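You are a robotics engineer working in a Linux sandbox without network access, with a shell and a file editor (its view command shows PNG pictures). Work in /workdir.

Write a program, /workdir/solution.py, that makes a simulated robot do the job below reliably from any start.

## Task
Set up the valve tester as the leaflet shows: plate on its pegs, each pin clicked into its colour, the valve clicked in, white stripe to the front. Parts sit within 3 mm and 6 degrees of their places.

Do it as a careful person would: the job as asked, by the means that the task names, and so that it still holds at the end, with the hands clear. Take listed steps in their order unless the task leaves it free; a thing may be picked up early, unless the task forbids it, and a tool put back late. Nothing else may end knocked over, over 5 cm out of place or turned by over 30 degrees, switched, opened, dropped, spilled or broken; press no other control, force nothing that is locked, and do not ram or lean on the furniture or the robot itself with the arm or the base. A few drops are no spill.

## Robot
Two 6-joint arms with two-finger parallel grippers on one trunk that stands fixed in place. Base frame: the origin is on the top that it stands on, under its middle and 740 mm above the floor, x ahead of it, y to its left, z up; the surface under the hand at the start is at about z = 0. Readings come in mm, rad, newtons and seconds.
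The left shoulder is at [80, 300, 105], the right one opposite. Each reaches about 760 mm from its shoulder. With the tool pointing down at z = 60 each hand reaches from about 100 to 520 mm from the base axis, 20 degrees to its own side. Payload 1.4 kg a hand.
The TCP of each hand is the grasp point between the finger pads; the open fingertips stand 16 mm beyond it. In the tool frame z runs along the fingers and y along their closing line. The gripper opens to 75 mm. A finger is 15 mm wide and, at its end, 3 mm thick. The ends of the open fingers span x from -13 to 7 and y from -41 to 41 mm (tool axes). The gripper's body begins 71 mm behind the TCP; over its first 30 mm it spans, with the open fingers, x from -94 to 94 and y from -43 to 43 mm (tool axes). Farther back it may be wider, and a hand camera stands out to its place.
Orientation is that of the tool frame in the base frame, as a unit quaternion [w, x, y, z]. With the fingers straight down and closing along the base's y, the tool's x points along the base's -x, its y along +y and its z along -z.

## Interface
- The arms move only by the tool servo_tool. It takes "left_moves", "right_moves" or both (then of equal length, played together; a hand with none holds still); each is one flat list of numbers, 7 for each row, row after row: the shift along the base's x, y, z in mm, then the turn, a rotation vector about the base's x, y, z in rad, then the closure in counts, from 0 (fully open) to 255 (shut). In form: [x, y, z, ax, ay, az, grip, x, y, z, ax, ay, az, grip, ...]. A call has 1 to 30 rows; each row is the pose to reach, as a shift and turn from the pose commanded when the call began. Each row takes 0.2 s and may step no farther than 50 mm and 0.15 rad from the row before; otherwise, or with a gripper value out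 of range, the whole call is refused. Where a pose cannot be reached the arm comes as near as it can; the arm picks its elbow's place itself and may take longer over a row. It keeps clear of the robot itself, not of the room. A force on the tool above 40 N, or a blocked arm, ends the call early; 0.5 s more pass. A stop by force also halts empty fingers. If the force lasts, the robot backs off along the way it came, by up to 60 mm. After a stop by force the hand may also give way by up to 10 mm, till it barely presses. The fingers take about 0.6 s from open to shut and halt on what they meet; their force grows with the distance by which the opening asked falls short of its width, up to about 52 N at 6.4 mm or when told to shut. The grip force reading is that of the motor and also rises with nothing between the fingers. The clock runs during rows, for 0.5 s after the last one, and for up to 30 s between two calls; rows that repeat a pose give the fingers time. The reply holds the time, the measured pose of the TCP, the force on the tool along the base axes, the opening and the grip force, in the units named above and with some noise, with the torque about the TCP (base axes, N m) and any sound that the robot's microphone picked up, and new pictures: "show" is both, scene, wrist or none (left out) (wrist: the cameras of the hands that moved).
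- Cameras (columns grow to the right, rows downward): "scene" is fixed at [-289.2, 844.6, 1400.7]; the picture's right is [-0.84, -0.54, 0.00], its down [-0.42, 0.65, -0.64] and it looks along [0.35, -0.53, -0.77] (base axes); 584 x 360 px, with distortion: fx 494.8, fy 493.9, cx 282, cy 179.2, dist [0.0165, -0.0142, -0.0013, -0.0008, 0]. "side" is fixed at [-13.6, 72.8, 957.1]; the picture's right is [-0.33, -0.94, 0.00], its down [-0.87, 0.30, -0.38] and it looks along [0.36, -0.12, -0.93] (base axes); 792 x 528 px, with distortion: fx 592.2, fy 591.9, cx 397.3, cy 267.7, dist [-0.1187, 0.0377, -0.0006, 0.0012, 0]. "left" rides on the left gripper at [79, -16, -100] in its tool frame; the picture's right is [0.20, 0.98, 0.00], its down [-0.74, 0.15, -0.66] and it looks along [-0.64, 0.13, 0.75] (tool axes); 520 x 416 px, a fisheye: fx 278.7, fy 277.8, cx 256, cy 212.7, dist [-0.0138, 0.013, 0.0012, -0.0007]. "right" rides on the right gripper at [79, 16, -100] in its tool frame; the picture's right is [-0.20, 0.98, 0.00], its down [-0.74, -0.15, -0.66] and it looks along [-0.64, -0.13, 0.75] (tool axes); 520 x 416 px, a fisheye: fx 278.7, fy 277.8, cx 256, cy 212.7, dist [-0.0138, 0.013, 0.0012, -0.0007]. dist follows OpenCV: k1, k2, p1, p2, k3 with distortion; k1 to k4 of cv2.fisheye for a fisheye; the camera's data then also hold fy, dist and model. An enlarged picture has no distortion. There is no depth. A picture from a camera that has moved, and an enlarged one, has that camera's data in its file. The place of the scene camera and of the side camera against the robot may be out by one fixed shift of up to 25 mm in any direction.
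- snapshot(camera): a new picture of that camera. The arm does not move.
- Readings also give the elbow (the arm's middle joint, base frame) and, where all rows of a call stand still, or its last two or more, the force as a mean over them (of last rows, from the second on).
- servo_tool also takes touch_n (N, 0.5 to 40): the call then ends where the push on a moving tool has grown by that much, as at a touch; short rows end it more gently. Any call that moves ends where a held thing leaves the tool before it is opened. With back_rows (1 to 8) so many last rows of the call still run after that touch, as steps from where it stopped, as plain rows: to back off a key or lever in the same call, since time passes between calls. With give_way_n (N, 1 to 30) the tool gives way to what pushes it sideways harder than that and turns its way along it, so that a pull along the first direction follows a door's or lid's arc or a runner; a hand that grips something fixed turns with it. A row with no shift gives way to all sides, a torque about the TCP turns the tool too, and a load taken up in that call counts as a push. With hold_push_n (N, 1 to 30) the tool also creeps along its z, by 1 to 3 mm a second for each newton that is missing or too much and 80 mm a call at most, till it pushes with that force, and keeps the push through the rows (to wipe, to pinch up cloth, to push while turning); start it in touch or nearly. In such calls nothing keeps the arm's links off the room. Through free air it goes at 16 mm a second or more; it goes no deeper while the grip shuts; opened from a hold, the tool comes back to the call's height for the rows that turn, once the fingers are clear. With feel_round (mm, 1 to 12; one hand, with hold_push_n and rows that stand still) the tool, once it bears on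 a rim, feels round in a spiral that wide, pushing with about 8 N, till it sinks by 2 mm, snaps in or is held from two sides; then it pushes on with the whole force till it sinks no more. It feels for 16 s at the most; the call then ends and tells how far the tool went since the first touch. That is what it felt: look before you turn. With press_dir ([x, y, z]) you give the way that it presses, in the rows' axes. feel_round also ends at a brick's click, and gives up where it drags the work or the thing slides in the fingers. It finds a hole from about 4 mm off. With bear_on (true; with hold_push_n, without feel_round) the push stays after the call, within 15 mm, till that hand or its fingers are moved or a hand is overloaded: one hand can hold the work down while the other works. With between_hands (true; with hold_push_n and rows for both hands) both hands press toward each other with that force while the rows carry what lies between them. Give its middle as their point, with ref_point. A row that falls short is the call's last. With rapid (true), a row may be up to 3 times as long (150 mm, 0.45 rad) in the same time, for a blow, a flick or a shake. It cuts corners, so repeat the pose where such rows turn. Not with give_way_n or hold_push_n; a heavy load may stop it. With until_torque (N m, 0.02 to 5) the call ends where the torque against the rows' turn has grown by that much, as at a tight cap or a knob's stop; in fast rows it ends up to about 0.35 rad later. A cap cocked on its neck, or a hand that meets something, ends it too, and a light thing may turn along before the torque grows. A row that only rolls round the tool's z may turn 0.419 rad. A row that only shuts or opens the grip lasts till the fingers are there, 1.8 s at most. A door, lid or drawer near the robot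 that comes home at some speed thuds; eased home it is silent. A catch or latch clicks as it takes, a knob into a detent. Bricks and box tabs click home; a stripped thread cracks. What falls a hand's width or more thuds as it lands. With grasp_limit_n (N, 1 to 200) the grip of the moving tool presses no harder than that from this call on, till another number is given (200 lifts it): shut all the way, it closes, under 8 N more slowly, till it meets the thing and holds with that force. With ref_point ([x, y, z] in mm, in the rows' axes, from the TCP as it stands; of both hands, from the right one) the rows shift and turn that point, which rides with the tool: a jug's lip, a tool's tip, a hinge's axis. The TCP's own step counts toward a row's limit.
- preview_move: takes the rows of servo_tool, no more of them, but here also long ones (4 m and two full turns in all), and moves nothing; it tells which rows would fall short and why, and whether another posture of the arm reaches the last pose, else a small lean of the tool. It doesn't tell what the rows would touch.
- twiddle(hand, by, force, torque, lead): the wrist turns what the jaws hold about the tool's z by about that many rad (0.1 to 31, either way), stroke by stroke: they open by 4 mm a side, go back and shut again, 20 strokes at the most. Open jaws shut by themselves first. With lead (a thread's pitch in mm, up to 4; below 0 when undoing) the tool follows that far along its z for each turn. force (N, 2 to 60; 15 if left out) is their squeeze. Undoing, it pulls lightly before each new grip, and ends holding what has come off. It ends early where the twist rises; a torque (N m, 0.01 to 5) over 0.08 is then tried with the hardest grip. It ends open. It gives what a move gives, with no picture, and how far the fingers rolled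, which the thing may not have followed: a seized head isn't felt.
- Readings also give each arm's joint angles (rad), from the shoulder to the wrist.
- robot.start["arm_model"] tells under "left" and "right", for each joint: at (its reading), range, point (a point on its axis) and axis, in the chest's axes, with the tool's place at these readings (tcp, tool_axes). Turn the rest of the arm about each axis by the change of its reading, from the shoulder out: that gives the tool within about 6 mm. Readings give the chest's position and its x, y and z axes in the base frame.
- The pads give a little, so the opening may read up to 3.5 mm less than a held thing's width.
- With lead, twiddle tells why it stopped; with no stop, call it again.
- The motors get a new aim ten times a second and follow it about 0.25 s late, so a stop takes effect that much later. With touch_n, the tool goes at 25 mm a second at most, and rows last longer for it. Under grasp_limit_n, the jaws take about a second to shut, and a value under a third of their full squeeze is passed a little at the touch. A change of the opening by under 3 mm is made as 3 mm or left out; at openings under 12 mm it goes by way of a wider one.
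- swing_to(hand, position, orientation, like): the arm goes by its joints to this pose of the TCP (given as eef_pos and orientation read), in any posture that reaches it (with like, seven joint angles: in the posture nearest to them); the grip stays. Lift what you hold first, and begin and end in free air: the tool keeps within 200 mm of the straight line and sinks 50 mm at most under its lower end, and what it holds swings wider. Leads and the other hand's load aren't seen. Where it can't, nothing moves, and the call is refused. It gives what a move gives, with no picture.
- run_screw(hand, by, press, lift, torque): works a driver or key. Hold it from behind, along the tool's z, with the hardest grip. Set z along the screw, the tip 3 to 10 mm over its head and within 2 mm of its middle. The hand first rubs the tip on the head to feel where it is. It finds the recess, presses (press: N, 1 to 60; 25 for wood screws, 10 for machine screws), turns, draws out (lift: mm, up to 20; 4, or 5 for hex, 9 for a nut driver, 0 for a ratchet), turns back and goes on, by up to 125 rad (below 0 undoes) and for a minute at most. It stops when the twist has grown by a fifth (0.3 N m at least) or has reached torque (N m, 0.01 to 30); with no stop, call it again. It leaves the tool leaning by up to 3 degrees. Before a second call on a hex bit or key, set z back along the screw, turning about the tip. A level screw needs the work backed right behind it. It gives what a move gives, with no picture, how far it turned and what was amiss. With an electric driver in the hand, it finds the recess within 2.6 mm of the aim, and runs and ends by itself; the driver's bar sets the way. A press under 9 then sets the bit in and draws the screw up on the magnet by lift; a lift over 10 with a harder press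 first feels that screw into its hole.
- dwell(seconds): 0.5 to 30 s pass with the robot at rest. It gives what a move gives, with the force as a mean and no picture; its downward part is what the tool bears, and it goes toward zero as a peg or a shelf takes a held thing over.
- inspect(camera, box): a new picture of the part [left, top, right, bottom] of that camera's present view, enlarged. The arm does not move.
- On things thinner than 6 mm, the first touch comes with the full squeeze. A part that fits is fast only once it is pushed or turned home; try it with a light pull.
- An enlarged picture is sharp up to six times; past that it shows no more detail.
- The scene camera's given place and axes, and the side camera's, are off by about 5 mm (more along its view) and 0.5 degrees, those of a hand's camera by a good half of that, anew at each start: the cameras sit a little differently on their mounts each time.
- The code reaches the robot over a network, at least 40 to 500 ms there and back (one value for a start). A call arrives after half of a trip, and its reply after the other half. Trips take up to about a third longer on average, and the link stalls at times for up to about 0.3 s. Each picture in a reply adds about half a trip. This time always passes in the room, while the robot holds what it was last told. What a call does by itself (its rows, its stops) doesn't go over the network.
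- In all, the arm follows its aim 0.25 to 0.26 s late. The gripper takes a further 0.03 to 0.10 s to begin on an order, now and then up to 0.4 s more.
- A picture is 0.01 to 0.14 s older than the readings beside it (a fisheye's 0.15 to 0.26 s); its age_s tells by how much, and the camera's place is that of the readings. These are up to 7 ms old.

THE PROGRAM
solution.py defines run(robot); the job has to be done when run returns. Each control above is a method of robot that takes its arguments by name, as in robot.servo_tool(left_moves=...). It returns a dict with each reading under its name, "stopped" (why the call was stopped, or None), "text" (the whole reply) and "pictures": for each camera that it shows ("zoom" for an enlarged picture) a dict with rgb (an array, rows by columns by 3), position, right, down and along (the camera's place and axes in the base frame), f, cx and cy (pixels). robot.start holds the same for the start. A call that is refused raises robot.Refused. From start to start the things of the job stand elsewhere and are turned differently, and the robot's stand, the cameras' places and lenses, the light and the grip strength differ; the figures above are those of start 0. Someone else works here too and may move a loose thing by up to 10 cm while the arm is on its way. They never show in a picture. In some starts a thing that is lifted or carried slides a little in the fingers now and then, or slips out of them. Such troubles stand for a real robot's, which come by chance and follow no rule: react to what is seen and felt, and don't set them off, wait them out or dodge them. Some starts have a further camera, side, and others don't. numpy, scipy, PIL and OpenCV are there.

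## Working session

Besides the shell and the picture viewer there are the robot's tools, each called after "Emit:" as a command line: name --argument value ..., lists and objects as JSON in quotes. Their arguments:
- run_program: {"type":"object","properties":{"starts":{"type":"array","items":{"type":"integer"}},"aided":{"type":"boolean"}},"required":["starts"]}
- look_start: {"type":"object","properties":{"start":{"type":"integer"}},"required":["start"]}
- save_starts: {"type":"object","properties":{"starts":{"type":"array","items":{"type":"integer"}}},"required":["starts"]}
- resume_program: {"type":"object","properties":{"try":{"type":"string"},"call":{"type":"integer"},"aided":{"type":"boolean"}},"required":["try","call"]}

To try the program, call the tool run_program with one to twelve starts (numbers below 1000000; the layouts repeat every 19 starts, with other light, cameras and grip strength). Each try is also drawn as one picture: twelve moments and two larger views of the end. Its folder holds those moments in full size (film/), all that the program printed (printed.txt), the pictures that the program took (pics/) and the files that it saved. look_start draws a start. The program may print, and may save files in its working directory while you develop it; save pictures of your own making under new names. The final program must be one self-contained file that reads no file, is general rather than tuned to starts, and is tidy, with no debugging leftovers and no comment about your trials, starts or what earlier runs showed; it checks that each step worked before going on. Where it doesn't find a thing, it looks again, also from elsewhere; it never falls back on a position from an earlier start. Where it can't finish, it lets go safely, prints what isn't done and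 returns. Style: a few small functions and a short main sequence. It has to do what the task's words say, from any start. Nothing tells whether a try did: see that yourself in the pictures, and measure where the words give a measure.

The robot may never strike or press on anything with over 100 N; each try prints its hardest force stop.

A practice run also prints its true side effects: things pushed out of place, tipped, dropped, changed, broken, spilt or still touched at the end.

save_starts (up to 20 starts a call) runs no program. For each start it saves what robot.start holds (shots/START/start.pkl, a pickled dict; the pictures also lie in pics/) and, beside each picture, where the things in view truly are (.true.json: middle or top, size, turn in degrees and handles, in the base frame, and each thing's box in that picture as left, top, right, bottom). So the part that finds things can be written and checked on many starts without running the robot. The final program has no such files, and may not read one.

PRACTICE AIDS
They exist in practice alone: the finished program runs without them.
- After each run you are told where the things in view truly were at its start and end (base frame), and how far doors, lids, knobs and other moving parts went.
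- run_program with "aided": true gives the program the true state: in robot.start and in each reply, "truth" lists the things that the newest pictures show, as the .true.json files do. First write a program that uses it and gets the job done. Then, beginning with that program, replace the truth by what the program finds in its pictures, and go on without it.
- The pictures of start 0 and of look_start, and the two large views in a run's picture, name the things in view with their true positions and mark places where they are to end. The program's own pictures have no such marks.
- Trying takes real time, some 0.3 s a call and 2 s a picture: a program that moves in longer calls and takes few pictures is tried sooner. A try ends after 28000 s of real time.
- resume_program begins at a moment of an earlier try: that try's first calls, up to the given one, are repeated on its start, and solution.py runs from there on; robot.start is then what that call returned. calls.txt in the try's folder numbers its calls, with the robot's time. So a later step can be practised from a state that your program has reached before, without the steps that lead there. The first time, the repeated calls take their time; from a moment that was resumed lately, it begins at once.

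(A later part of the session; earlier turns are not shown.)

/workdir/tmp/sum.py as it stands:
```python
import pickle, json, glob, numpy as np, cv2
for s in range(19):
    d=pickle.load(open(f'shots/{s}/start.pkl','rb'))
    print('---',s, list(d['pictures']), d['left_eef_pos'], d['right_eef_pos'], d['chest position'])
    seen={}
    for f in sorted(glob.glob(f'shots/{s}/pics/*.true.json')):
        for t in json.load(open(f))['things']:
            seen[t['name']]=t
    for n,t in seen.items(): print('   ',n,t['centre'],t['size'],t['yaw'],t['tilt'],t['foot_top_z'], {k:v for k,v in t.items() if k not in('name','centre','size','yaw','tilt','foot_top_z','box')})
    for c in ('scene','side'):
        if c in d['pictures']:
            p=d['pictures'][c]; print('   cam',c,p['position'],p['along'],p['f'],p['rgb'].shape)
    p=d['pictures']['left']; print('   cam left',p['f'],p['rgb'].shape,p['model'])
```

```bash
cd /workdir && cat src/60_bench.py src/70_plan.py
```

```text
# ---------------------------------------------------------------- the bench: what stands where, and moving about it

JACK_VIEWS = ((0, 42, 300, 18), (-45, 45, 230, 20), (-25, 50, 210, 25), (0, 25, 250, 22), (20, 50, 220, 28),
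              (40, 40, 240, 22))     # heading and elevation (degrees), distance, angle above the fingertips
REGIONS = ((30, 250), (10, -240), (20, 0), (-110, 130), (-110, -130), (30, 400), (30, -400))
LIFTS, TABLE = (0, 0.1, 0.2, 0.35, 0.55), prism(-50, BOARD, 2000)


class Bench:
    def __init__(self, robot):
        self.arms = Arm(robot, "left"), Arm(robot, "right")
        self.parts = [Plate(), *(Pin(colour) for colour in SLOTS), Valve()]
        self.tester, self.cups, self.done = None, [], []
        self.setbacks, self.chance = 0, np.random.default_rng(0)

    def other(self, arm):
        return self.arms[arm is self.arms[0]]

    def nearest_arms(self, point):
        return sorted(self.arms, key=lambda arm: length(point - arm.base))

    def whim(self, shape):
        """Chance that enters the choices after a setback, so that a new try is not the same try."""
        return self.chance.normal(size=shape) * 0.2 * min(self.setbacks, 3)

    def solids(self, leave_out=None):
        """All that stands about, but for the arms."""
        solids = [*self.arms[0].body, self.arms[1].body[0]]
        if self.tester is not None:
            solids += placed(self.tester, TESTER_SOLIDS + [LEAFLET_SOLID])
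        solids += [prism(0, BOARD + CUP_HEIGHT, 8, at=cup[:2]) for cup in self.cups]
        for part in self.parts:
            if part.pose is not None and part not in (leave_out, *(arm.load for arm in self.arms)):
                solids += placed(part.pose, part.solids)
        return solids

    def area(self, middle, reach):
        """A table of points on whatever is uppermost round a place: tester, board or table."""
        x, y = np.meshgrid(*np.add.outer(apply(inv(self.tester), middle)[:2], np.arange(-reach, reach, 2.0)))
        block_top = BLOCK_TOP + PLATE_THICK * (self.parts[0] in self.done)
        z = np.select([(abs(x) < 42) & (abs(y) < 95), (abs(x - 35) < 90) & (abs(y) < 125),
                       (abs(x - 32) < 140) & (abs(y) < 370)], [block_top, PANEL, BOARD])
        return apply(self.tester, np.stack([x, y, z - BLOCK_TOP], -1))

    def go(self, arm, goal):
        """Takes the hand straight up out of a tight place, swings it over, and brings it straight down into one."""
        arm.fix, balls, heights = None, arm.balls(arm.width()), np.arange(0, 121, 12)
        if arm.load:
            balls = np.r_[balls, np.c_[apply(arm.held, arm.load.balls[:, :3]), arm.load.balls[:, 3]]]
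        solids = [*self.solids(), *placed(self.other(arm).tool(), HAND_SPACE), TABLE]
        above = raised(np.array([arm.tool(), goal])[:, None], heights)
        freedom = np.minimum(clearance(above, balls, solids), 16) - 100 * (arm.margin(above) < 0.02) - heights / 30
        up, down = freedom.argmax(1)
        if up:
            arm.line(above[0, up], 12)
        arm.follow(free_way(arm, np.array([arm.tool(), above[1, down]]), balls, solids))
        if down:
            arm.line(goal, 10)

    def find_tester(self):
        """Looks at the jacks from many sides with both hands, and calibrates the arms on them."""
        for arm in self.arms:
            arm.line(raised(arm.tool(), 25))
            self.go(arm, arm.park)
            arm.sight_fingers()
        sightings, guesses = {}, [np.array((x, y, BLOCK_TOP)) for x in (300, 380, 230) for y in (0, -110, 110)]
        for arm in self.arms:
            while self.tester is None:
                if not guesses:
                    raise Trouble("the tester is not to be seen")
                self.tester = self.sight_jacks(arm, guesses.pop(0), JACK_VIEWS[0], 170)[1]
            for manner in JACK_VIEWS:
                if arm.tcp_seen is None:
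                    arm.sight_fingers()
                view, seen = self.sight_jacks(arm, place(self.tester), manner, 105)
                if seen is not None:
                    sightings.setdefault(arm, []).append((view.joints, inv(view.camera) @ seen))
                    self.tester = calibrate(sightings, self.tester)
            self.go(arm, arm.park)
            if len(sightings.get(arm, [])) < 3:
                raise Trouble(f"the {arm.side} camera does not make out the jacks")

    def sight_jacks(self, arm, point, manner, radius):
        heading, elevation, distance, above = np.array(manner) * (-np.sign(arm.base[1]) * DEG, DEG, 1, DEG)
        station = arm.watching(point, heading_of(point - arm.base) + heading, elevation, distance, above)
        if arm.margin(station) > 0.04:
            self.go(arm, station)
            for _ in range(2):
                view = arm.look(point, radius)
                seen, count = find_jacks(view)
                if count >= 16:
                    return view, seen
                if count:
                    point, radius = place(seen), 120
        return None, None

    def watch(self, arm, point, elevation, distance, across=(), leave_out=None, booked=()):
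        """Takes the camera to where it has a free view of a point, crossing the lines from other cameras."""
        heading, tilt, far, above = every(HEADINGS, (-12, -6, 0, 8), (0.9, 1, 1.15, 1.35), (16, 24, 32))
        poses = arm.watching(point, heading, (elevation + tilt) * DEG, distance * far, above * DEG)
        solids = [*self.solids(), *booked, *placed(self.other(arm).tool(), HAND_SPACE), TABLE]
        liking = -abs(tilt) / 25 - 2 * abs(far - 1) - abs(above - 24) / 60 + self.whim(len(poses))
        for eye in across:
            liking += 2.5 * np.minimum(abs(np.sin(heading - heading_of(point - eye))), 0.9)
        liking += ramp(arm.margin(poses), 0, 0.3) - length(place(poses) - place(arm.tool())) / 500
        eyes, near = place(poses @ arm.mount())[:, None], point + brick((-4, 4), (-4, 4), (3,))
        liking += 3 * in_sight(eyes, near, self.solids(leave_out)).mean(1)
        for index in np.argsort(-liking):
            if arm.margin(poses[index]) > 0.06 and clearance(poses[index], arm.balls(75), solids) > 20:
                self.go(arm, poses[index])
                return arm.set_opening(75) if arm.grip else None
        raise Trouble(f"the {arm.side} camera has nowhere to look from")

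    def two_views(self, point, radius, elevation, distance, leave_out=None):
        arm, views = self.nearest_arms(point)[0], []
        self.park(self.other(arm))
        for _ in range(2):
            self.watch(arm, point, elevation, distance, [place(v.camera) for v in views], leave_out)
            views.append(arm.look(point, radius))
        return views

    def park(self, arm):
        if length(place(arm.tool()) - place(arm.park)) > 30:
            self.go(arm, arm.park)

    def spot(self, part, views, area, hints=()):
        """The part's likeliest pose in an area, as one view shows it and the other bears it out, and its score."""
        taken, found = [solid for one in self.done for solid in placed(one.pose, one.solids)], []
        for view, other in permutations(views):
            fits = [fit(part.shown(T), [view], T, part.spread(T), 100) for T in (*hints, *part.guesses(view, area))]
            fits = [(T, score) for T, score in fits if gaps(apply(T, (0, 0, part.height / 2)), taken) > 4]
            for T, score in sorted(fits, key=lambda one: -one[1])[:3]:
                found.append((T, 0.7 * score + 0.3 * fit(part.shown(T), [other], T, part.spread(T), 100)[1]))
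        return best(found)

    def note(self, views, area, parts):
        """Notes the cups that the views show in an area, and those of the parts that are not clearer elsewhere."""
        for part in parts:
            T, score = self.spot(part, views, area)
            same = part.pose is not None and T is not None and length(place(T) - place(part.pose)) < 10
            if score > max(part.least - 0.08, part.score - (0.2 if same else 0.05)):
                part.pose, part.score = T, score
                if isinstance(part, Pin) and T[2, 2] > 0.7:
                    self.note_cup(place(T))
        for view in views:
            for point in spots(view, white, area + CUP_HEIGHT * Z, 7, 10):
                cup, score = fit(CUP, [view], pose(point), UPRIGHT)
                if score > 0.62:
                    self.note_cup(place(cup))

    def note_cup(self, point):
        if point[2] < PANEL:
            self.cups = [cup for cup in self.cups if length(cup - point) > 14] + [point]

    def survey(self, region):
        middle = self.area(apply(self.tester, (*region, 0)), 2)[1, 1]
        views, area = self.two_views(middle, 180, 58, 310), self.area(middle, 150)
        if abs(region[1]) > 125:
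            area = np.where(area[..., 2:] < PANEL - 1, area, np.nan)
        self.note(views, area, [part for part in self.parts if part not in self.done])

    def study(self, part):
        """Looks closely where a part was last seen, and at what stands round it; tells whether it is there."""
        middle = apply(part.pose, (0, 0, part.middle))
        views = self.two_views(middle, part.size + 30, part.elevation + 27, 160 + 2 * part.size, part)
        area = self.area(middle, part.size + 25)
        T, score = self.spot(part, views, area, [part.pose])
        if score < part.least:
            part.pose, part.score = None, 0
            return False
        for view in views:      # each view is a few mm out; make them agree on the part
            seen, share = fit(part.shown(T), [view], T, np.multiply(part.spread(T), (1, 1, 1, 0, 0, 0)))
            view.camera = pose((place(T) - place(seen)) * (share > 0.35)) @ view.camera
        part.pose, part.score = T, score
        self.note(views, area, [one for one in self.parts if one is not part and one not in self.done])
        return True

    def find(self, part):
        """Finds a part, searching outwards from where it was last seen."""
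        last = apply(inv(self.tester), place(part.pose))[:2] if part.pose is not None else (30, 0)
        if part.pose is not None and self.study(part):
            return
        for region in sorted(REGIONS, key=lambda region: length(np.subtract(region, last))):
            self.survey(region)
            if part.pose is not None and self.study(part):
                return
        raise Trouble(f"the {part.name} is not to be seen")


def in_sight(eyes, points, solids):
    """Whether the lines from the eyes to the points are free."""
    lines = points[..., None, :] + (eyes - points)[..., None, :] * np.linspace(0.03, 0.9, 36)[:, None]**1.3
    return gaps(lines, solids).min(-1) > 1.5


def free_way(arm, ends, balls, solids):
    """A swing between two poses, lifted at the shoulder or by way of the parking place as the things about need."""
    (q0, q1), wanted, ways = arm.motor_angles(ends), min(20, clearance(ends, balls, solids).min() - 3), []
    for detour, lifts in product(([], [arm.motor_angles(arm.park)]), sorted(product(LIFTS, LIFTS), key=sum)):
        up0, up1 = ([q - lift * np.eye(6)[1]] if lift else [] for q, lift in zip((q0, q1), lifts))
        postures = [q0, *up0, *detour, *up1, q1]
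        path = np.vstack([arm.arc(a, b) for a, b in zip(postures, postures[1:])] + [ends[1:]])
        from_ends = length(place(path)[:, None] - place(ends)).min(1)
        room = clearance(path, balls, solids)
        ways.append(((room - np.minimum(wanted + 0.25 * from_ends, 20)).min() - 5 * len(detour), room.min(), path))
        if ways[-1][0] > -5 * len(detour):
            break
    _, room, path = max(ways, key=lambda way: way[0])
    if room < min(wanted, 0) - 3:
        raise Trouble(f"no free way for the {arm.side} arm")
    return path

# ---------------------------------------------------------------- choosing grips

LIFT = 30


def comfort(arm, poses, opening, solids, least_room=1):
    """How well the hand can come down to each pose, 3 at best; minus infinity where it cannot."""
    flat, balls = poses.reshape(-1, 4, 4), arm.balls(opening)
    margin = np.minimum(arm.margin(flat), arm.margin(raised(flat, LIFT)))
    lowest = flat[:, 2, 3] + (flat[:, 2, :3] @ balls[:, :3].T - balls[:, 3]).min(-1)
    room = np.where((margin > 0.07) & (lowest > np.minimum(flat[:, 2, 3] - FINGER_TIP, BOARD) - 1), 6.0, -np.inf)
    for height in (0, 8, 18, LIFT):
        free = room > least_room
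        room[free] = np.minimum(room[free], clearance(raised(flat[free], height), balls, solids))
    ease = np.where(room > least_room, room / 3 + ramp(margin, 0, 0.35), -np.inf)
    ease[room > least_room] -= 2 * ramp(clearance(flat[room > least_room], balls, arm.body), 55, 0)
    return ease.reshape(poses.shape[:-2])


def picking(bench, arm, part, least_room):
    """The grips in which the arm can take a part, and how well it gets there with the part in its camera's view."""
    grips, liking = part.grips(part.pose)
    solids = [(raised(middle, -5 * (middle[2, 3] + sizes[2] < part.pose[2, 3])), sizes)      # what bears it is no hindrance
              for middle, sizes in bench.solids(part)]
    liking = liking + comfort(arm, part.pose @ grips, part.opening, solids, least_room) + bench.whim(len(grips))
    possible = [index for index in np.flatnonzero(np.isfinite(liking)) if arm.reaches(part.pose @ grips[index])]
    grips, liking = grips[possible], liking[possible]
    if possible:
        eyes = place(raised(part.pose @ grips, 15) @ arm.mount())
        seen = in_sight(eyes[:, None], apply(part.pose, np.outer((2, 12, 22), Z)) + 3 * Z, solids).mean(1)
        squeezed = part.pose @ grips @ seated(inv(grips))
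        liking += 4 * seen * ramp(unit(eyes - place(part.pose))[:, 2], 0, 0.45)
        liking += np.minimum(clearance(squeezed, part.balls, solids), 0)
    return grips, liking


def homing(bench, arm, part, grips):
    """The part's possible goal poses, and for each grip how well each can be reached and watched."""
    goals, solids = bench.tester @ part.goal @ rot(Z, part.spins), bench.solids(part)
    tools = goals @ grips[:, None]
    ease = comfort(arm, tools, part.opening, solids) + bench.whim(len(goals))
    possible = np.isfinite(ease)
    eyes = place(raised(tools[possible], part.depth) @ arm.mount())
    steepness = unit(eyes - place(goals[0]))[:, 2]
    watched = (steepness < np.cos(32 * DEG)) & in_sight(eyes, place(goals[0]) + 3 * Z, solids)
    ease[possible] += np.where(watched, ramp(steepness, 0, 0.3), -np.inf)
    return goals, ease


def resting_places(bench, arm, part):
    """Free places on the board, first those where the part can best be taken in a grip that serves for its goal."""
    x, y, heading = every(np.arange(-80, 150, 25), np.sign(arm.base[1]) * np.arange(160, 350, 25), HEADINGS)
    rests, solids = part.resting(apply(bench.tester, np.c_[x, y, 0 * x]) * (1, 1, 0), heading), bench.solids(part)
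    on_board = abs(apply(inv(bench.tester) @ rests, part.balls[:, :3])[..., :2] - (32, 0)) < (128, 358)
    rests = rests[on_board.all((1, 2)) & (clearance(rests, part.balls, solids) > 14)]
    if not len(rests):
        return []
    grips, liking = part.grips(rests[0])
    liking = liking + homing(bench, arm, part, grips)[1].max(1)
    next_grips = grips[np.argsort(-liking)[:np.clip(np.isfinite(liking).sum(), 1, 12)]]
    liking = comfort(arm, rests[:, None] @ next_grips, part.opening + 14, solids).max(1).clip(-5)
    liking += bench.whim(len(rests)) - length(place(rests) - place(part.pose)) / 200
    return rests[np.argsort(-liking)[:300]]


def plan(bench, part):
    """The arm, its grip, and a place to lay the part down first if no grip serves for the goal as well."""
    hides_the_jacks = isinstance(part, Plate) and part.pose[2, 3] > PANEL
    for least_room in (2.5, 0.5, -2):
        choices = []
        for arm in bench.nearest_arms(place(part.pose)):
            grips, picks = picking(bench, arm, part, least_room)
            if len(grips):
                holds = inv(seated(inv(grips)))
                both = np.where(part.firm(holds), picks + homing(bench, arm, part, holds)[1].max(1), -np.inf)
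                if np.isfinite(both).any() and not hides_the_jacks:
                    return arm, grips[both.argmax()], None
                choices.append((arm, grips, holds, picks))
        for arm, grips, holds, picks in choices:
            for rest in resting_places(bench, arm, part):
                both = 2 * picks + comfort(arm, rest @ holds, part.opening, bench.solids(part))
                if np.isfinite(both).any() and arm.reaches(rest @ holds[both.argmax()]):
                    return arm, grips[both.argmax()], rest
    raise Trouble(f"no grip reaches the {part.name}")
```

```bash
cd /workdir && cat src/80_skills.py src/90_main.py; cat dev/harness.py
```

```text
# ---------------------------------------------------------------- handling

def pick(bench, arm, part, grip):
    """Comes down on a part, looking again on the way, grips it and lifts it."""
    bench.park(bench.other(arm))
    arm.set_opening(part.opening)
    bench.go(arm, raised(part.pose @ grip, LIFT + 8))
    if not any([look_again(arm, part, grip, height) for height in (LIFT - 4, 14)]):
        raise Trouble(f"the {part.name} is not where it was")
    arm.settle(part.pose @ grip)
    arm.load, arm.held, part.origin = part, seated(inv(arm.tool()) @ part.pose), part.pose
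    arm.set_opening(0, grasp_limit_n=200 if part.pose[2, 2] > 0.7 else 20)
    check_hold(arm)
    arm.line(raised(arm.tool(), LIFT + 8), 6)
    arm.set_opening(0, grasp_limit_n=200)
    check_hold(arm)


def look_again(arm, part, grip, height):
    """From so high over the grip, puts the part's pose right; tells whether the part is seen."""
    arm.settle(raised(part.pose @ grip, height))
    view = arm.look(apply(part.pose, (0, 0, part.middle)), part.size + 5)
    seen, score = fit(part.shown(part.pose), [view], part.pose, np.multiply(part.spread(part.pose), 0.6), 400)
    if score > part.faintest:
        part.pose = seen
    return score > part.faintest


def check_hold(arm):
    if not 1.5 < arm.width() < arm.load.thickness + 0.5:
        part, arm.load = arm.load, None
        arm.set_opening(part.opening)
        raise Trouble(f"the {part.name} is not between the fingers")


def let_go(bench, arm):
    """Opens as wide as there is room for, and draws the fingers back before they rise."""
    part, solids = arm.load, bench.solids()
    widths = arm.width() + part.opening - part.thickness + np.array([2, 6, 10, 14])
    arm.set_opening(max(widths, key=lambda w: min(clearance(arm.tool(), finger_balls(w), solids), 3) + w / 10))
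    arm.load, part.pose = None, arm.tool() @ arm.held
    arm.line(arm.tool() @ pose(-14 * Z), 4)
    arm.line(raised(arm.tool(), LIFT), 6)


def lay_down(bench, arm, rest):
    tool = rest @ inv(arm.held)
    bench.go(arm, raised(tool, LIFT))
    check_hold(arm)
    arm.lower(raised(tool, -2))
    let_go(bench, arm)


def look_at_goal(arm, part):
    return arm.look(place(part.target) + (part.height + part.depth) / 2 * Z, part.size + 12)


def take_bearings(bench, arm, part):
    """A view of the part's place and what is over it; unless it is too flat, the landmarks there put the arm's pose right."""
    view = look_at_goal(arm, part)
    if arm.fix is None or unit(place(view.camera) - place(part.target))[2] > np.sin(13 * DEG):
        seen = part.tester_in(view, bench.tester, 6 if arm.fix is None else 1.5)
        if seen is not None:
            fix = bench.tester @ inv(seen)
            arm.fix, view.camera = fix if arm.fix is None else fix @ arm.fix, fix @ view.camera
    if arm.fix is None:
        raise Trouble(f"the {arm.side} camera does not make out the place of the {part.name}")
    return view


def measure(bench, arm, part):
    """Sees where the held part is, which may have slid in the fingers; returns its shift and turn from its goal."""
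    check_hold(arm)
    views = [take_bearings(bench, one, part) for one in (bench.other(arm), arm)[:part.cameras]]
    holes = (-np.inf, -np.inf, -change(part.target, arm.tool() @ arm.held)[2])
    shape = [(apply(arm.held, np.maximum(corners, holes)), paint) for corners, paint in part.exposed]
    seen, score = best(fit(shape, views, arm.tool(), np.multiply(part.in_hand, scale), 600) for scale in (0.4, 1))
    if score < 0.25:
        raise Trouble(f"the {part.name} is not to be made out in the fingers")
    part.pose = seen @ arm.held
    arm.held = inv(arm.tool()) @ part.pose
    return change(part.target, part.pose)


def line_up(bench, arm, part):
    """Brings the held part to just over its holes."""
    hover = raised(part.target, part.depth + 3)
    arm.lower(raised(hover, 9) @ inv(arm.held))
    measure(bench, arm, part)
    for _ in range(6):
        arm.lower(hover @ inv(arm.held))
        off = measure(bench, arm, part)
        aside = length(off[:2]) + part.size * abs(off[5]) * (len(part.spins) == 1)
        if aside < 1.2 and length(off[3:5]) < 2 * DEG or off[2] < part.depth - 4:
            return
        arm.hop(pose(0.3 * off[:3] * (1, 1, 0)) @ hover @ inv(arm.held))


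def bring_over(bench, arm, part):
    """Sets the other hand's camera to watch the part's place, and carries the part there."""
    goals, ease = homing(bench, arm, part, inv(arm.held)[None])
    if ease.max() == -np.inf:
        raise Trouble(f"the {part.name} cannot reach its place in this grip")
    part.target, watcher = goals[ease.argmax()], bench.other(arm)
    low, high = raised(part.target @ inv(arm.held), np.array([0, part.depth + 45]))
    bench.watch(watcher, place(part.target), part.elevation, 220 + part.size, [place(low @ arm.mount())], part,
                placed(low, HAND_SPACE) + placed(high, HAND_SPACE))
    take_bearings(bench, watcher, part)
    bench.go(arm, high)
    if part.cameras == 2:
        take_bearings(bench, arm, part)


def insert(bench, arm, part):
    """Guides the held part into its holes and lets go of it there. A hand that comes from above pushes it home."""
    bring_over(bench, arm, part)
    arm.snapped = False
    for _ in range(4):
        line_up(bench, arm, part)
        if arm.lower(raised(part.target, part.depth - 7) @ inv(arm.held)) < 3:
            arm.lower(raised(part.target, part.seat) @ inv(arm.held))
            if arm.tool()[2, 2] < -np.cos(52 * DEG):
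                arm.push(part.pushes)
            if arm.snapped or measure(bench, arm, part)[2] < part.stands:
                return let_go(bench, arm)
        arm.line(raised(part.target, part.depth + 45) @ inv(arm.held), 4)
    raise Trouble(f"the {part.name} does not find its way in")


def in_place(bench, arm, part):
    """Looks whether the part is home now that it is let go; a click is half of the proof."""
    views = [look_at_goal(one, part) for one in (bench.other(arm), arm)[:part.cameras]]
    spread, looser = np.array([(1.5, 1.5, 2, 0.02, 0.02, 0.03), (0.1, 0.1, 0, 0.004, 0.004, 0)])
    part.pose, score = best(fit(part.shown(part.target), views, raised(part.target, proud), spread + proud * looser)
                            for proud in (0, 5, 10, 15))
    off = change(part.target, part.pose)
    return score > part.least and length(off[:2]) < 2.8 + arm.snapped and off[2] < 1.5 + 2 * arm.snapped and length(off[3:]) < 5.5 * DEG


def back_off(bench, put_back):
    """Takes a held part back over where it came from, or puts it down there, and draws the other hand away."""
    for arm in bench.arms:
        with suppress(Trouble):
            if arm.load or arm.tool()[2, 3] < 140:
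                arm.line(raised(arm.tool(), LIFT), 6)
        if arm.width() < 1.5:
            arm.load = None
    for arm in sorted(bench.arms, key=lambda arm: arm.load is not None):
        with suppress(Trouble):
            if arm.load and put_back:
                lay_down(bench, arm, arm.load.origin)
            bench.go(arm, raised(arm.load.origin, LIFT + 8) @ inv(arm.held) if arm.load else arm.park)


def advance(bench, part):
    """Takes a part to its place, or first to where it can be gripped better; tells whether it is home."""
    arm = next((arm for arm in bench.arms if arm.load), None)
    if arm is None:
        bench.find(part)
        arm, grip, rest = plan(bench, part)
        pick(bench, arm, part, grip)
        if rest is not None:
            lay_down(bench, arm, rest)
            return False
    insert(bench, arm, part)
    return in_place(bench, arm, part)


def install(bench, part):
    """Gets a part into its place, beginning anew where a step does not work."""
    bench.setbacks = 0
    for _ in range(16):
        try:
            if advance(bench, part):
                return bench.done.append(part)
        except Trouble as trouble:
            print(f"Setback: {trouble}.")
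            bench.setbacks += 1
            back_off(bench, put_back=bench.setbacks % 3 == 0)
    raise Trouble(f"the {part.name} will not go into its place")


def run(robot):
    bench = Bench(robot)
    try:
        bench.find_tester()
        for region in REGIONS[:2]:
            bench.survey(region)
        for part in bench.parts:
            install(bench, part)
    except Trouble as trouble:
        print(f"Stopped: {trouble}. Not in place:", ", ".join(p.name for p in bench.parts if p not in bench.done))
    back_off(bench, put_back=True)

import pickle as _pk, time as _time, traceback as _tb, sys as _sys
np.set_printoptions(precision=1, suppress=True, linewidth=200)
_f = open('out.txt', 'w'); _N = [0, 0]; _S = {}
D6 = np.array([1, 1, 1, 57.3, 57.3, 57.3])
def P(*a):
    print(f"[{_N[0]} {Arm.latest['time']:.0f}s]" if Arm.latest else '', *a, file=_f, flush=True)
def _overlay(v, items):
    im = np.nan_to_num(v.rgb).astype(np.uint8)[..., ::-1].copy()
    for j, (shape, T) in enumerate(items):
        eye = apply(inv(T), v.camera[:3, 3])
        for corners, _ in shape:
            for u in np.clip(v.project(apply(T, outline(corners, eye)[0])), -1000, 2000):
                cv2.circle(im, (int(u[0] * 16), int(u[1] * 16)), 14, [(255, 0, 255), (0, 255, 0)][j % 2], -1, cv2.LINE_AA, 4)
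    return im
def _wrap(owner, name, after=None, before=None):
    get = (lambda: owner[name]) if isinstance(owner, dict) else (lambda: getattr(owner, name))
    try: f = get()
    except (KeyError, AttributeError): return
    def g(*a, **k):
        if before: before(*a, **k)
        t = _time.process_time(); r = f(*a, **k); _S['cpu'] = _time.process_time() - t
        if after: after(r, *a, **k)
        return r
    owner.__setitem__(name, g) if isinstance(owner, dict) else setattr(owner, name, g)
class _Robot:
    def __init__(self, r): self._r, self.start, self.Refused = r, r.start, r.Refused
    def __getattr__(self, name):
        f = getattr(self._r, name)
        def g(**k):
            r = f(**k); _N[0] += 1
            if name == 'servo_tool':
                side = 'left' if 'left_moves' in k else 'right'; m = np.reshape(k[side + '_moves'], (-1, 7))
                opts = {a: b for a, b in k.items() if not a.endswith('moves')}
                extra = {a[-30:]: b for a, b in r.items() if a not in self.start and b is not None and 'stops so' not in a and 'mean force' not in a and 'joints allow' not in a}
                if opts or r['stopped'] or extra or _S.get('loud') or m[-1, 6] != _S.get(side):
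                    print(f"   [{_N[0]} {r['time']:.0f}s] {side[0]} n{len(m)}", m[-1, :3], opts or '', 'pos', np.array(r[side + '_eef_pos']), 'F', np.array(r[side + '_ft_force']),
                          'w', r[side + '_gripper_width'], r['stopped'] or '', extra or '', file=_f, flush=True)
                _S[side] = m[-1, 6]
            return r
        return g
def _looked(v, arm, point, radius):
    _N[1] += 1; v.n = _N[1]; v.side = arm.side; v.width = arm.width(); v.given = v.camera.copy()
    d = dict(v.__dict__); d['rgb'] = cv2.imencode('.png', v.rgb.astype(np.uint8))[1]; _pk.dump(d, open(f'v{v.n:03}.pkl', 'wb'))
def _caller(n):
    f = _sys._getframe(n)
    while f.f_code.co_name.startswith('<') or f.f_code.co_name == 'best': f = f.f_back
    return f.f_code.co_name
def _fitted(r, shape, views, start, spread, trials=0):
    caller = _caller(3)
    if caller == 'sight_fingers':
        P('  fingers', views[0].side, views[0].n, f'{r[1]:.2f}', place(inv(start) @ r[0])); cv2.imwrite(f'o{views[0].n:03}.jpg', _overlay(views[0], [(shape, r[0])])); return
    if caller in ('spot', 'guesses', 'note', 'study'): return
    if caller == 'tester_in' and r[1] <= getattr(views[0], 'top', 0): return
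    if caller == 'tester_in': views[0].top = r[1]; start = _S['bench'].tester
    _pk.dump(dict(caller=caller, views=[(v.n, v.camera) for v in views], start=start, spread=spread, result=r, part=_S.get('part'), held=[a.held for a in _S['bench'].arms if a.load]), _log); _log.flush()
    if caller == 'tester_in': views[0].reg = f'{views[0].side[0]}{views[0].n} {r[1]:.2f} {change(start, r[0])[:3]}'; views[0].lm = shape, r[0]; return
    key = views[0].n
    if _S.get('key') == key and r[1] <= _S['score']: return
    P(f'  fit {caller}', [getattr(v, 'reg', v.n) for v in views] if _S.get('key') != key else 'better', f'{r[1]:.2f}', 'moved', change(start, r[0]) * D6)
    _S.update(key=key, score=r[1])
    for v in views: cv2.imwrite(f'o{v.n:03}.jpg', _overlay(v, [(shape, r[0])] + ([(v.lm[0], _S['bench'].tester)] if hasattr(v, 'lm') else [])))
def _spotted(r, b, part, views, area, hints=()):
    T, sc = r
    if sc > 0.33 and (hints or _caller(4) == 'survey' or part.pose is None or length(place(T) - place(part.pose)) > 8):
        P(f'  {"STUDY" if hints else "seen"} {part.name} v{views[0].n} {sc:.2f}', place(T), 'z-axis', (T[:3, 2] * 100).round(), f'hd {np.degrees(heading_of(T[:, 0] if T[2, 2] > .7 else T[:, 2])):.0f}')
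    if hints and T is not None:
        for v in views: cv2.imwrite(f'o{v.n:03}.jpg', _overlay(v, [(part.shown(T), T)] + [(CUP[1:], pose(c)) for c in b.cups]))
def _planned(r, bench, part):
    t = part.pose @ r[1]
    P(f'plan {part.name} {_S["cpu"]:.1f}s', r[0].side, 'tool z', (t[:3, 2] * 100).round(), 'x', (t[:3, 0] * 100).round(), 'grip', place(r[1]), 'rest', None if r[2] is None else place(r[2]))
_log = open('fits.pkl', 'wb'); _G = globals(); _fit = fit
_wrap(Arm, 'push', lambda *a: _S.update(loud=0), lambda *a: _S.update(loud=0)); _wrap(Arm, 'lower', lambda r, a, g: r < 1.3 or P('     blocked at', change(g, a.tool())[:3]))
_wrap(Arm, 'look', _looked); _wrap(_G, 'fit', _fitted); fit.__wrapped__ = _fit; _wrap(Bench, 'spot', _spotted); _wrap(_G, 'plan', _planned)
_wrap(_G, 'measure', lambda r, *a, **k: P('     off', r * D6))
_wrap(_G, 'install', None, lambda b, p: (_S.update(part=p.name, bench=b), P('=====', p.name)))
for _n in ('pick', 'insert', 'lay_down', 'let_go', 'line_up', 'back_off'): _wrap(_G, _n, None, lambda *a, _n=_n, **k: P('--', _n))
_wrap(_G, 'in_place', lambda r, b, a, p: P('inserted' if r else 'NOT HOME', 'snap' * a.snapped, change(p.target, p.pose) * D6))
_wrap(Arm, 'can_play', lambda r, a, s: r or P('     preview refuses', _caller(3)))
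_wrap(Plate, 'tester_in', lambda r, p, v, t, reach: r is None or P('  jacks', v.n, change(t, r) * D6))
_wrap(Bench, 'survey', lambda r, b, region: P('survey', region, f'{_S["cpu"]:.1f}s cups', [tuple(c[:2].round().astype(int).tolist()) for c in b.cups]))
_wrap(Bench, 'find_tester', lambda r, b: (P('tester', place(b.tester), np.degrees(heading_of(b.tester[:, 0])).round(1)), _pk.dump(dict(T=b.tester, errors=[a.errors for a in b.arms]), open('cal.pkl', 'wb'))))
def _dump(name):
    b = _S.get('bench')
    if b: _pk.dump(dict(tester=b.tester, cups=b.cups, poses=[p.pose for p in b.parts], targets=[p.target for p in b.parts], done=[b.parts.index(p) for p in b.done], go=_S.get('go'),
                        arms=[dict(errors=a.errors, fix=a.fix, held=a.held, load=a.load and b.parts.index(a.load)) for a in b.arms],
                        latest={k: v for k, v in Arm.latest.items() if k != 'pictures'}), open(f'{name}{_N[0]}.pkl', 'wb'))
_wrap(Bench, 'go', None, lambda b, a, g: _S.update(go=(a.side, g), bench=b)); _wrap(_G, 'plan', None, lambda *a: _dump('plan'))
Trouble.__init__ = lambda self, *a: (Exception.__init__(self, *a), P('TROUBLE', *a), _dump('trouble'))[0]
_install = install
def install(b, p):
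    _bo = _G['back_off']
    def bo(b, put_back):
        if b.setbacks > 4: raise KeyError
        return _bo(b, put_back)
    _G['back_off'] = bo
    try: return _install(b, p)
    except KeyError:
        P('GAVE UP', p.name); _bo(b, True)
        if p.name == 'plate': raise Trouble('plate')
        if p.pose is None: p.pose = pose((0, 0, 2000))
        b.done.append(p)
    finally: _G['back_off'] = _bo
_run = run
def run(robot):
    _pk.dump({k: v for k, v in robot.start.items()}, open('start.pkl', 'wb'))
    try: _run(_Robot(robot))
    except Trouble: pass
    except Exception: P('CRASH', _tb.format_exc())
    P('end; pictures', _N[1], 'cpu', round(_time.process_time()))
```

```bash
cd /workdir && ls runs | tail -14; ls runs/022_start208 | head -20; grep -n "=====\|plan \|let_go\|inserted\|NOT HOME\|TROUBLE" runs/022_start208/out.txt | cut -c1-200
```

```text
021_start187
021_start188
022_start171
022_start191
022_start192
022_start193
022_start194
022_start196
022_start199
022_start200
022_start203
022_start205
022_start208
022_start214
cal.pkl
calls.txt
film
film.png
fits.pkl
o001.jpg
o002.jpg
o020.jpg
o021.jpg
o022.jpg
o023.jpg
o025.jpg
o026.jpg
o027.jpg
o028.jpg
o029.jpg
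o030.jpg
o031.jpg
o032.jpg
o033.jpg
15:[43 86s] ===== plate
17:[53 100s] plan plate 0.1s left tool z [ 10. -32. -94.] x [-30.  89. -33.] grip [-0.8  2.8 22.1] rest None
40:[90 161s] -- let_go
44:[94 167s] inserted  [-0.9 -1.3  0.4 -0.1  0.3 -0.1]
45:[94 167s] ===== blue pin
47:[116 182s] plan blue pin 0.6s right tool z [ 30.  30. -91.] x [-64. -64. -42.] grip [-3. -3. 25.] rest None
62:[152 239s] -- let_go
66:[157 244s] inserted snap [ 0.8  0.8 -0.4 -0.4 -0.7  0.1]
67:[157 244s] ===== red pin
72:[183 259s] plan red pin 0.3s right tool z [ 11.  41. -91.] x [-23. -88. -42.] grip [-1.1 -4.1 25. ] rest None
87:[219 314s] -- let_go
90:[224 320s] inserted snap [ 1.7 -1.1 -0.6 -0.1 -0.1  0.1]
91:[224 320s] ===== yellow pin
94:[232 337s] plan yellow pin 4.3s right tool z [ 26.  -1. -97.] x [-96.   5. -26.] grip [-12.    0.8 -15.1] rest [ 187.1 -235.3   17. ]
102:[257 388s] -- let_go
231:[491 406s] plan yellow pin 0.9s right tool z [ 15. -52. -84.] x [ 20. -82.  54.] grip [-11.7  -2.   20.3] rest None
247:[542 527s] -- let_go
250:[547 534s] NOT HOME  [-1.4  1.5 -0.7 -0.2  0.1  0. ]
254:[562 548s] plan yellow pin 4.6s right tool z [ 19.  18. -97.] x [-69. -67. -26.] grip [-12.    0.    5.8] rest [ 187.1 -235.3   17. ]
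262:[582 594s] -- let_go
408:[823 609s] plan yellow pin 1.4s right tool z [ 10. -55. -83.] x [ 22. -80.  55.] grip [-11.7  -2.   20.3] rest None
427:[884 746s] -- let_go
430:[889 753s] NOT HOME  [-1.7  1.9 -0.3 -0.3 -0.2 -0. ]
442:[917 768s] plan yellow pin 0.5s left tool z [-28. -32. -91.] x [-60. -68.  42.] grip [-12.    1.5  22.4] rest None
459:[958 839s] -- let_go
465:[963 845s] NOT HOME  [ 3.3 -3.3 14.4  5.5  0.9  0. ]
468:[981 859s] plan yellow pin 0.6s right tool z [ 41.   8. -91.] x [-91.   5. -41.] grip [-1.1 -4.1 25. ] rest None
485:[1015 920s] -- let_go
489:[1020 925s] inserted snap [ 0.2  0.6 -0.4  0.8 -0.2 -0. ]
490:[1020 925s] ===== green pin
495:[1045 941s] plan green pin 0.4s right tool z [ 11.  41. -91.] x [-23. -88. -42.] grip [-1.1 -4.1 25. ] rest None
510:[1083 1001s] -- let_go
514:[1088 1006s] inserted snap [ 0.3  0.1 -0.1 -0.1 -0.6  0.1]
515:[1088 1006s] ===== black pin
520:[1119 1023s] plan black pin 0.4s right tool z [ 21.  37. -91.] x [-45. -78. -42.] grip [-2.1 -3.6 25. ] rest None
535:[1159 1088s] -- let_go
539:[1164 1094s] inserted snap [ 0.5  0.4 -0.2  1.5  0.   0. ]
540:[1164 1094s] ===== valve
543:[1170 1108s] plan valve 0.1s right tool z [ 39.  31. -87.] x [-68. -55. -50.] grip [-4.9 -1.3 91.9] rest None
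561:[1215 1172s] -- let_go
565:[1220 1178s] inserted snap [ 0.1  0.5  0.9 -0.2 -0.7 -0.1]
```

```bash
cd /workdir && cat dev/tools.py dev/sum.py; cat tmp/ed2.py | head -20; cat m.py
```

```text
import glob,pickle,sys,os
sys.path.insert(0,'/workdir/tmp')
from mont import mont
exec(''.join(open(f).read() for f in sorted(glob.glob('/workdir/src/*.py'))))
np.set_printoptions(precision=2, suppress=True, linewidth=170)
def unpack(d):
    v=View.__new__(View); v.__dict__.update(d); v.rgb=v.rgb.astype(np.float32); return v
def load(f): return unpack(pickle.load(open(f,'rb')))
def ortho(v,T,x0,x1,y0,y1,s,step=10,gain=1):
    u,w=np.meshgrid(np.arange(x0,x1,1/s),np.arange(y0,y1,1/s))
    im=np.nan_to_num(v.sample(apply(T,np.stack([u,w,0*u],-1)))[0])
    im=np.clip(im*gain,0,255).astype(np.uint8)[...,::-1].copy(); o=im.copy()
    for x in range(int(np.ceil(x0/step))*step,int(x1),step):
        cv2.line(o,(int((x-x0)*s),0),(int((x-x0)*s),9999),(255,255,255),1); cv2.putText(im,str(x),(int((x-x0)*s)+1,10),0,.35,(0,255,255))
    for y in range(int(np.ceil(y0/step))*step,int(y1),step):
        cv2.line(o,(0,int((y-y0)*s)),(9999,int((y-y0)*s)),(255,255,255),1); cv2.putText(im,str(y),(0,int((y-y0)*s)-2),0,.35,(0,255,255))
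    return cv2.addWeighted(im,.7,o,.3,0)
def plane(o,a,b):
    T=np.eye(4); T[:3,0]=a; T[:3,1]=b; T[:3,2]=np.cross(a,b); T[:3,3]=o; return T
def runs(pat): return sorted(glob.glob('/workdir/runs/'+pat), key=lambda s:(s.split('/')[-1][:3], int(s.split('start')[-1])))
class Rb: pass
def cal(d):
    c=pickle.load(open(d+'/cal.pkl','rb')); rb=Rb(); rb.start=pickle.load(open(d+'/start.pkl','rb'))
    arms={s:Arm(rb,s) for s in ('left','right')}
    for a,e in zip(arms.values(),c['errors']): a.errors=e
    tr={t['name']:t for t in rb.start['truth']}
    return arms,c,tr
def reload(d,name,arms):
    v=load(f'{d}/{name}.pkl'); a=arms[v.side]; v.tool=a.true_pose(a.joints(v.reading)); v.camera=v.tool@a.mount(); return v
def overlay(v,items,crop=None,gain=1,size=None):
    im=np.clip(np.nan_to_num(v.rgb)*gain,0,255).astype(np.uint8)[...,::-1].copy(); k=1; o=np.zeros(2)
    if crop is not None:
        c=v.project(np.array(crop[0],float)); r=crop[1]*v.f/np.linalg.norm(v.camera[:3,3]-crop[0]); size=size or 520; k=size/2/r; o=c-r
        im=cv2.warpAffine(im,np.array([[k,0,-o[0]*k],[0,k,-o[1]*k]]),(size,size),flags=cv2.INTER_CUBIC)
    for j,(shape,T) in enumerate(items):
        eye=apply(inv(T),v.camera[:3,3])
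        for corners,_ in shape:
            p,out=outline(corners,eye)
            for u in (v.project(apply(T,p))-o)*k: cv2.circle(im,(int(u[0]*16),int(u[1]*16)),16,[(255,0,255),(0,255,0),(255,255,0)][j%3],-1,cv2.LINE_AA,4)
    return im
def true_pose(T,tr,name):
    tc=np.array(tr['card valve tester']['centre']); t=tr[name]
    return T@pose(np.array(t['centre'])-(tc[0]-35,tc[1],BLOCK_TOP),Z*(t['yaw']+90)*DEG)
def tune(build,params,cases,steps,rounds=3):
    """cases: [views,T,spread]; coordinate search on the fit score"""
    params=dict(params)
    def total(p,upd=False):
        s=0
        for c in cases:
            T,sc=fit(build(p,*c[3:]),c[0],c[1],c[2],1.5); s+=sc
            if upd: c[1]=T
        return s/len(cases)
    for r in range(rounds):
        total(params,True)
        for k,st in steps.items():
            ds=np.array([-2,-1,0,1,2])*st/1.6**r
            sc=np.array([total({**params,k:params[k]+d}) for d in ds]); w=np.exp((sc-sc.max())/(.25*np.ptp(sc)+1e-9)); params[k]=round(float(params[k]+w@ds/w.sum()),2)
        print(params,round(total(params),3),flush=True)
    return params

def state(d,name):
    s=pickle.load(open(f'{d}/{name}.pkl','rb')); rb=Rb(); rb.start=pickle.load(open(d+'/start.pkl','rb')); b=Bench(rb)
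    b.tester,b.cups,b.done=s['tester'],s['cups'],[b.parts[i] for i in s['done']]
    for p,T,G in zip(b.parts,s['poses'],s['targets']): p.pose,p.target=T,G
    for a,e in zip(b.arms,s['arms']): a.errors,a.fix,a.held,a.load=e['errors'],e.get('fix'),e['held'],None if e['load'] is None else b.parts[e['load']]
    Arm.latest=s['latest']; return b,s
def view(d,n):
    v=View.__new__(View); v.__dict__.update(pickle.load(open(f'{d}/v{n:03}.pkl','rb'))); v.rgb=cv2.imdecode(v.rgb,1).astype(np.float32); v.painted={}; return v
def fits(d):
    f=open(d+'/fits.pkl','rb'); out=[]
    while True:
        try: out.append(pickle.load(f))
        except EOFError: return out
import sys,glob,re
for d in sorted(glob.glob('/workdir/runs/'+sys.argv[1]+'*'),key=lambda s:int(s.split('start')[-1])):
    n=int(d.split('start')[-1]); s=f'{n}(L{n%19}):'
    try: L=open(d+'/out.txt').read().split('\n')
    except FileNotFoundError: print(s,'none'); continue
    for l in L:
        c=re.match(r'\s*\[(\d+)',l); c=c.group(1) if c else ''
        if '=====' in l: s+=' |'+l.split('===== ')[1][:3]
        elif '-- lay_down' in l: s+=' lay'
        elif 'TROUBLE' in l: s+=f' !{c}:'+l.split('TROUBLE ')[1].replace('the ','')[:42]
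        elif 'GAVE UP' in l or 'CRASH' in l: s+=' '+l.split('] ')[1][:7]
        elif 'heard' in l and 'snap' not in l: s+=f' <{c}:'+l.split("'heard': ")[1][:-1]+'>'
        elif 'inserted' in l: s+=' ok'
        elif 'NOT HOME' in l: s+=' nh'
        elif 'blocked at' in l and float(l.split()[-1].strip('[]') or l.split()[-2])>4.5: s+=' b'
        elif 'end;' in l: s+=' '+l.replace('end; pictures','pics')
    print(s)
exec(open('tmp/ed1.py').read().split("sub(A,")[0])
sub(A,'0.003 * back**2, 14)','0.003 * back**2, 22)')
sub(B,'part.height / 2)), taken) > 2]','part.height / 2)), taken) > 4]')
sub(K,'range(12, 45, 5), 24, 7, 11','range(12, 45, 5), 24, 7, 15')
sub(P,'liking += 2 * seen *','liking += 4 * seen *')
sub(S,'grasp_limit_n=20)','grasp_limit_n=200 if part.pose[2, 2] > 0.7 else 20)')
sub(S,'''    shape = [(apply(arm.held, corners), paint) for corners, paint in part.exposed]
''','''    holes = (-np.inf, -np.inf, -change(part.target, arm.tool() @ arm.held)[2])
    shape = [(apply(arm.held, np.maximum(corners, holes)), paint) for corners, paint in part.exposed]
''')
sub(S,'part.depth + 25)','part.depth + 45)')
sub(M,'''        if arm.width() < 1.5:
            arm.load = None
        with suppress(Trouble):
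            if arm.load or arm.tool()[2, 3] < 140:
                arm.line(raised(arm.tool(), LIFT), 6)
''','''        with suppress(Trouble):
            if arm.load or arm.tool()[2, 3] < 140:
                arm.line(raised(arm.tool(), LIFT), 6)
        if arm.width() < 1.5:
#!/usr/bin/env python3
# m.py out cols [scale] files...
import sys,cv2,numpy as np,os
sys.path.insert(0,'/workdir/tmp')
from mont import mont
out,cols=sys.argv[1],int(sys.argv[2]); fs=sys.argv[3:]; sc=1
try: sc=float(fs[0]); fs=fs[1:]
except ValueError: pass
ims=[]
for f in fs:
    i=cv2.imread(f)
    if sc!=1: i=cv2.resize(i,None,fx=sc,fy=sc,interpolation=cv2.INTER_AREA if sc<1 else cv2.INTER_CUBIC)
    cv2.putText(i,os.path.basename(f)[:-4],(3,12),0,.45,(0,0,0),3); cv2.putText(i,os.path.basename(f)[:-4],(3,12),0,.45,(0,255,255),1); ims.append(i)
cv2.imwrite(out,mont(ims,cols))
```

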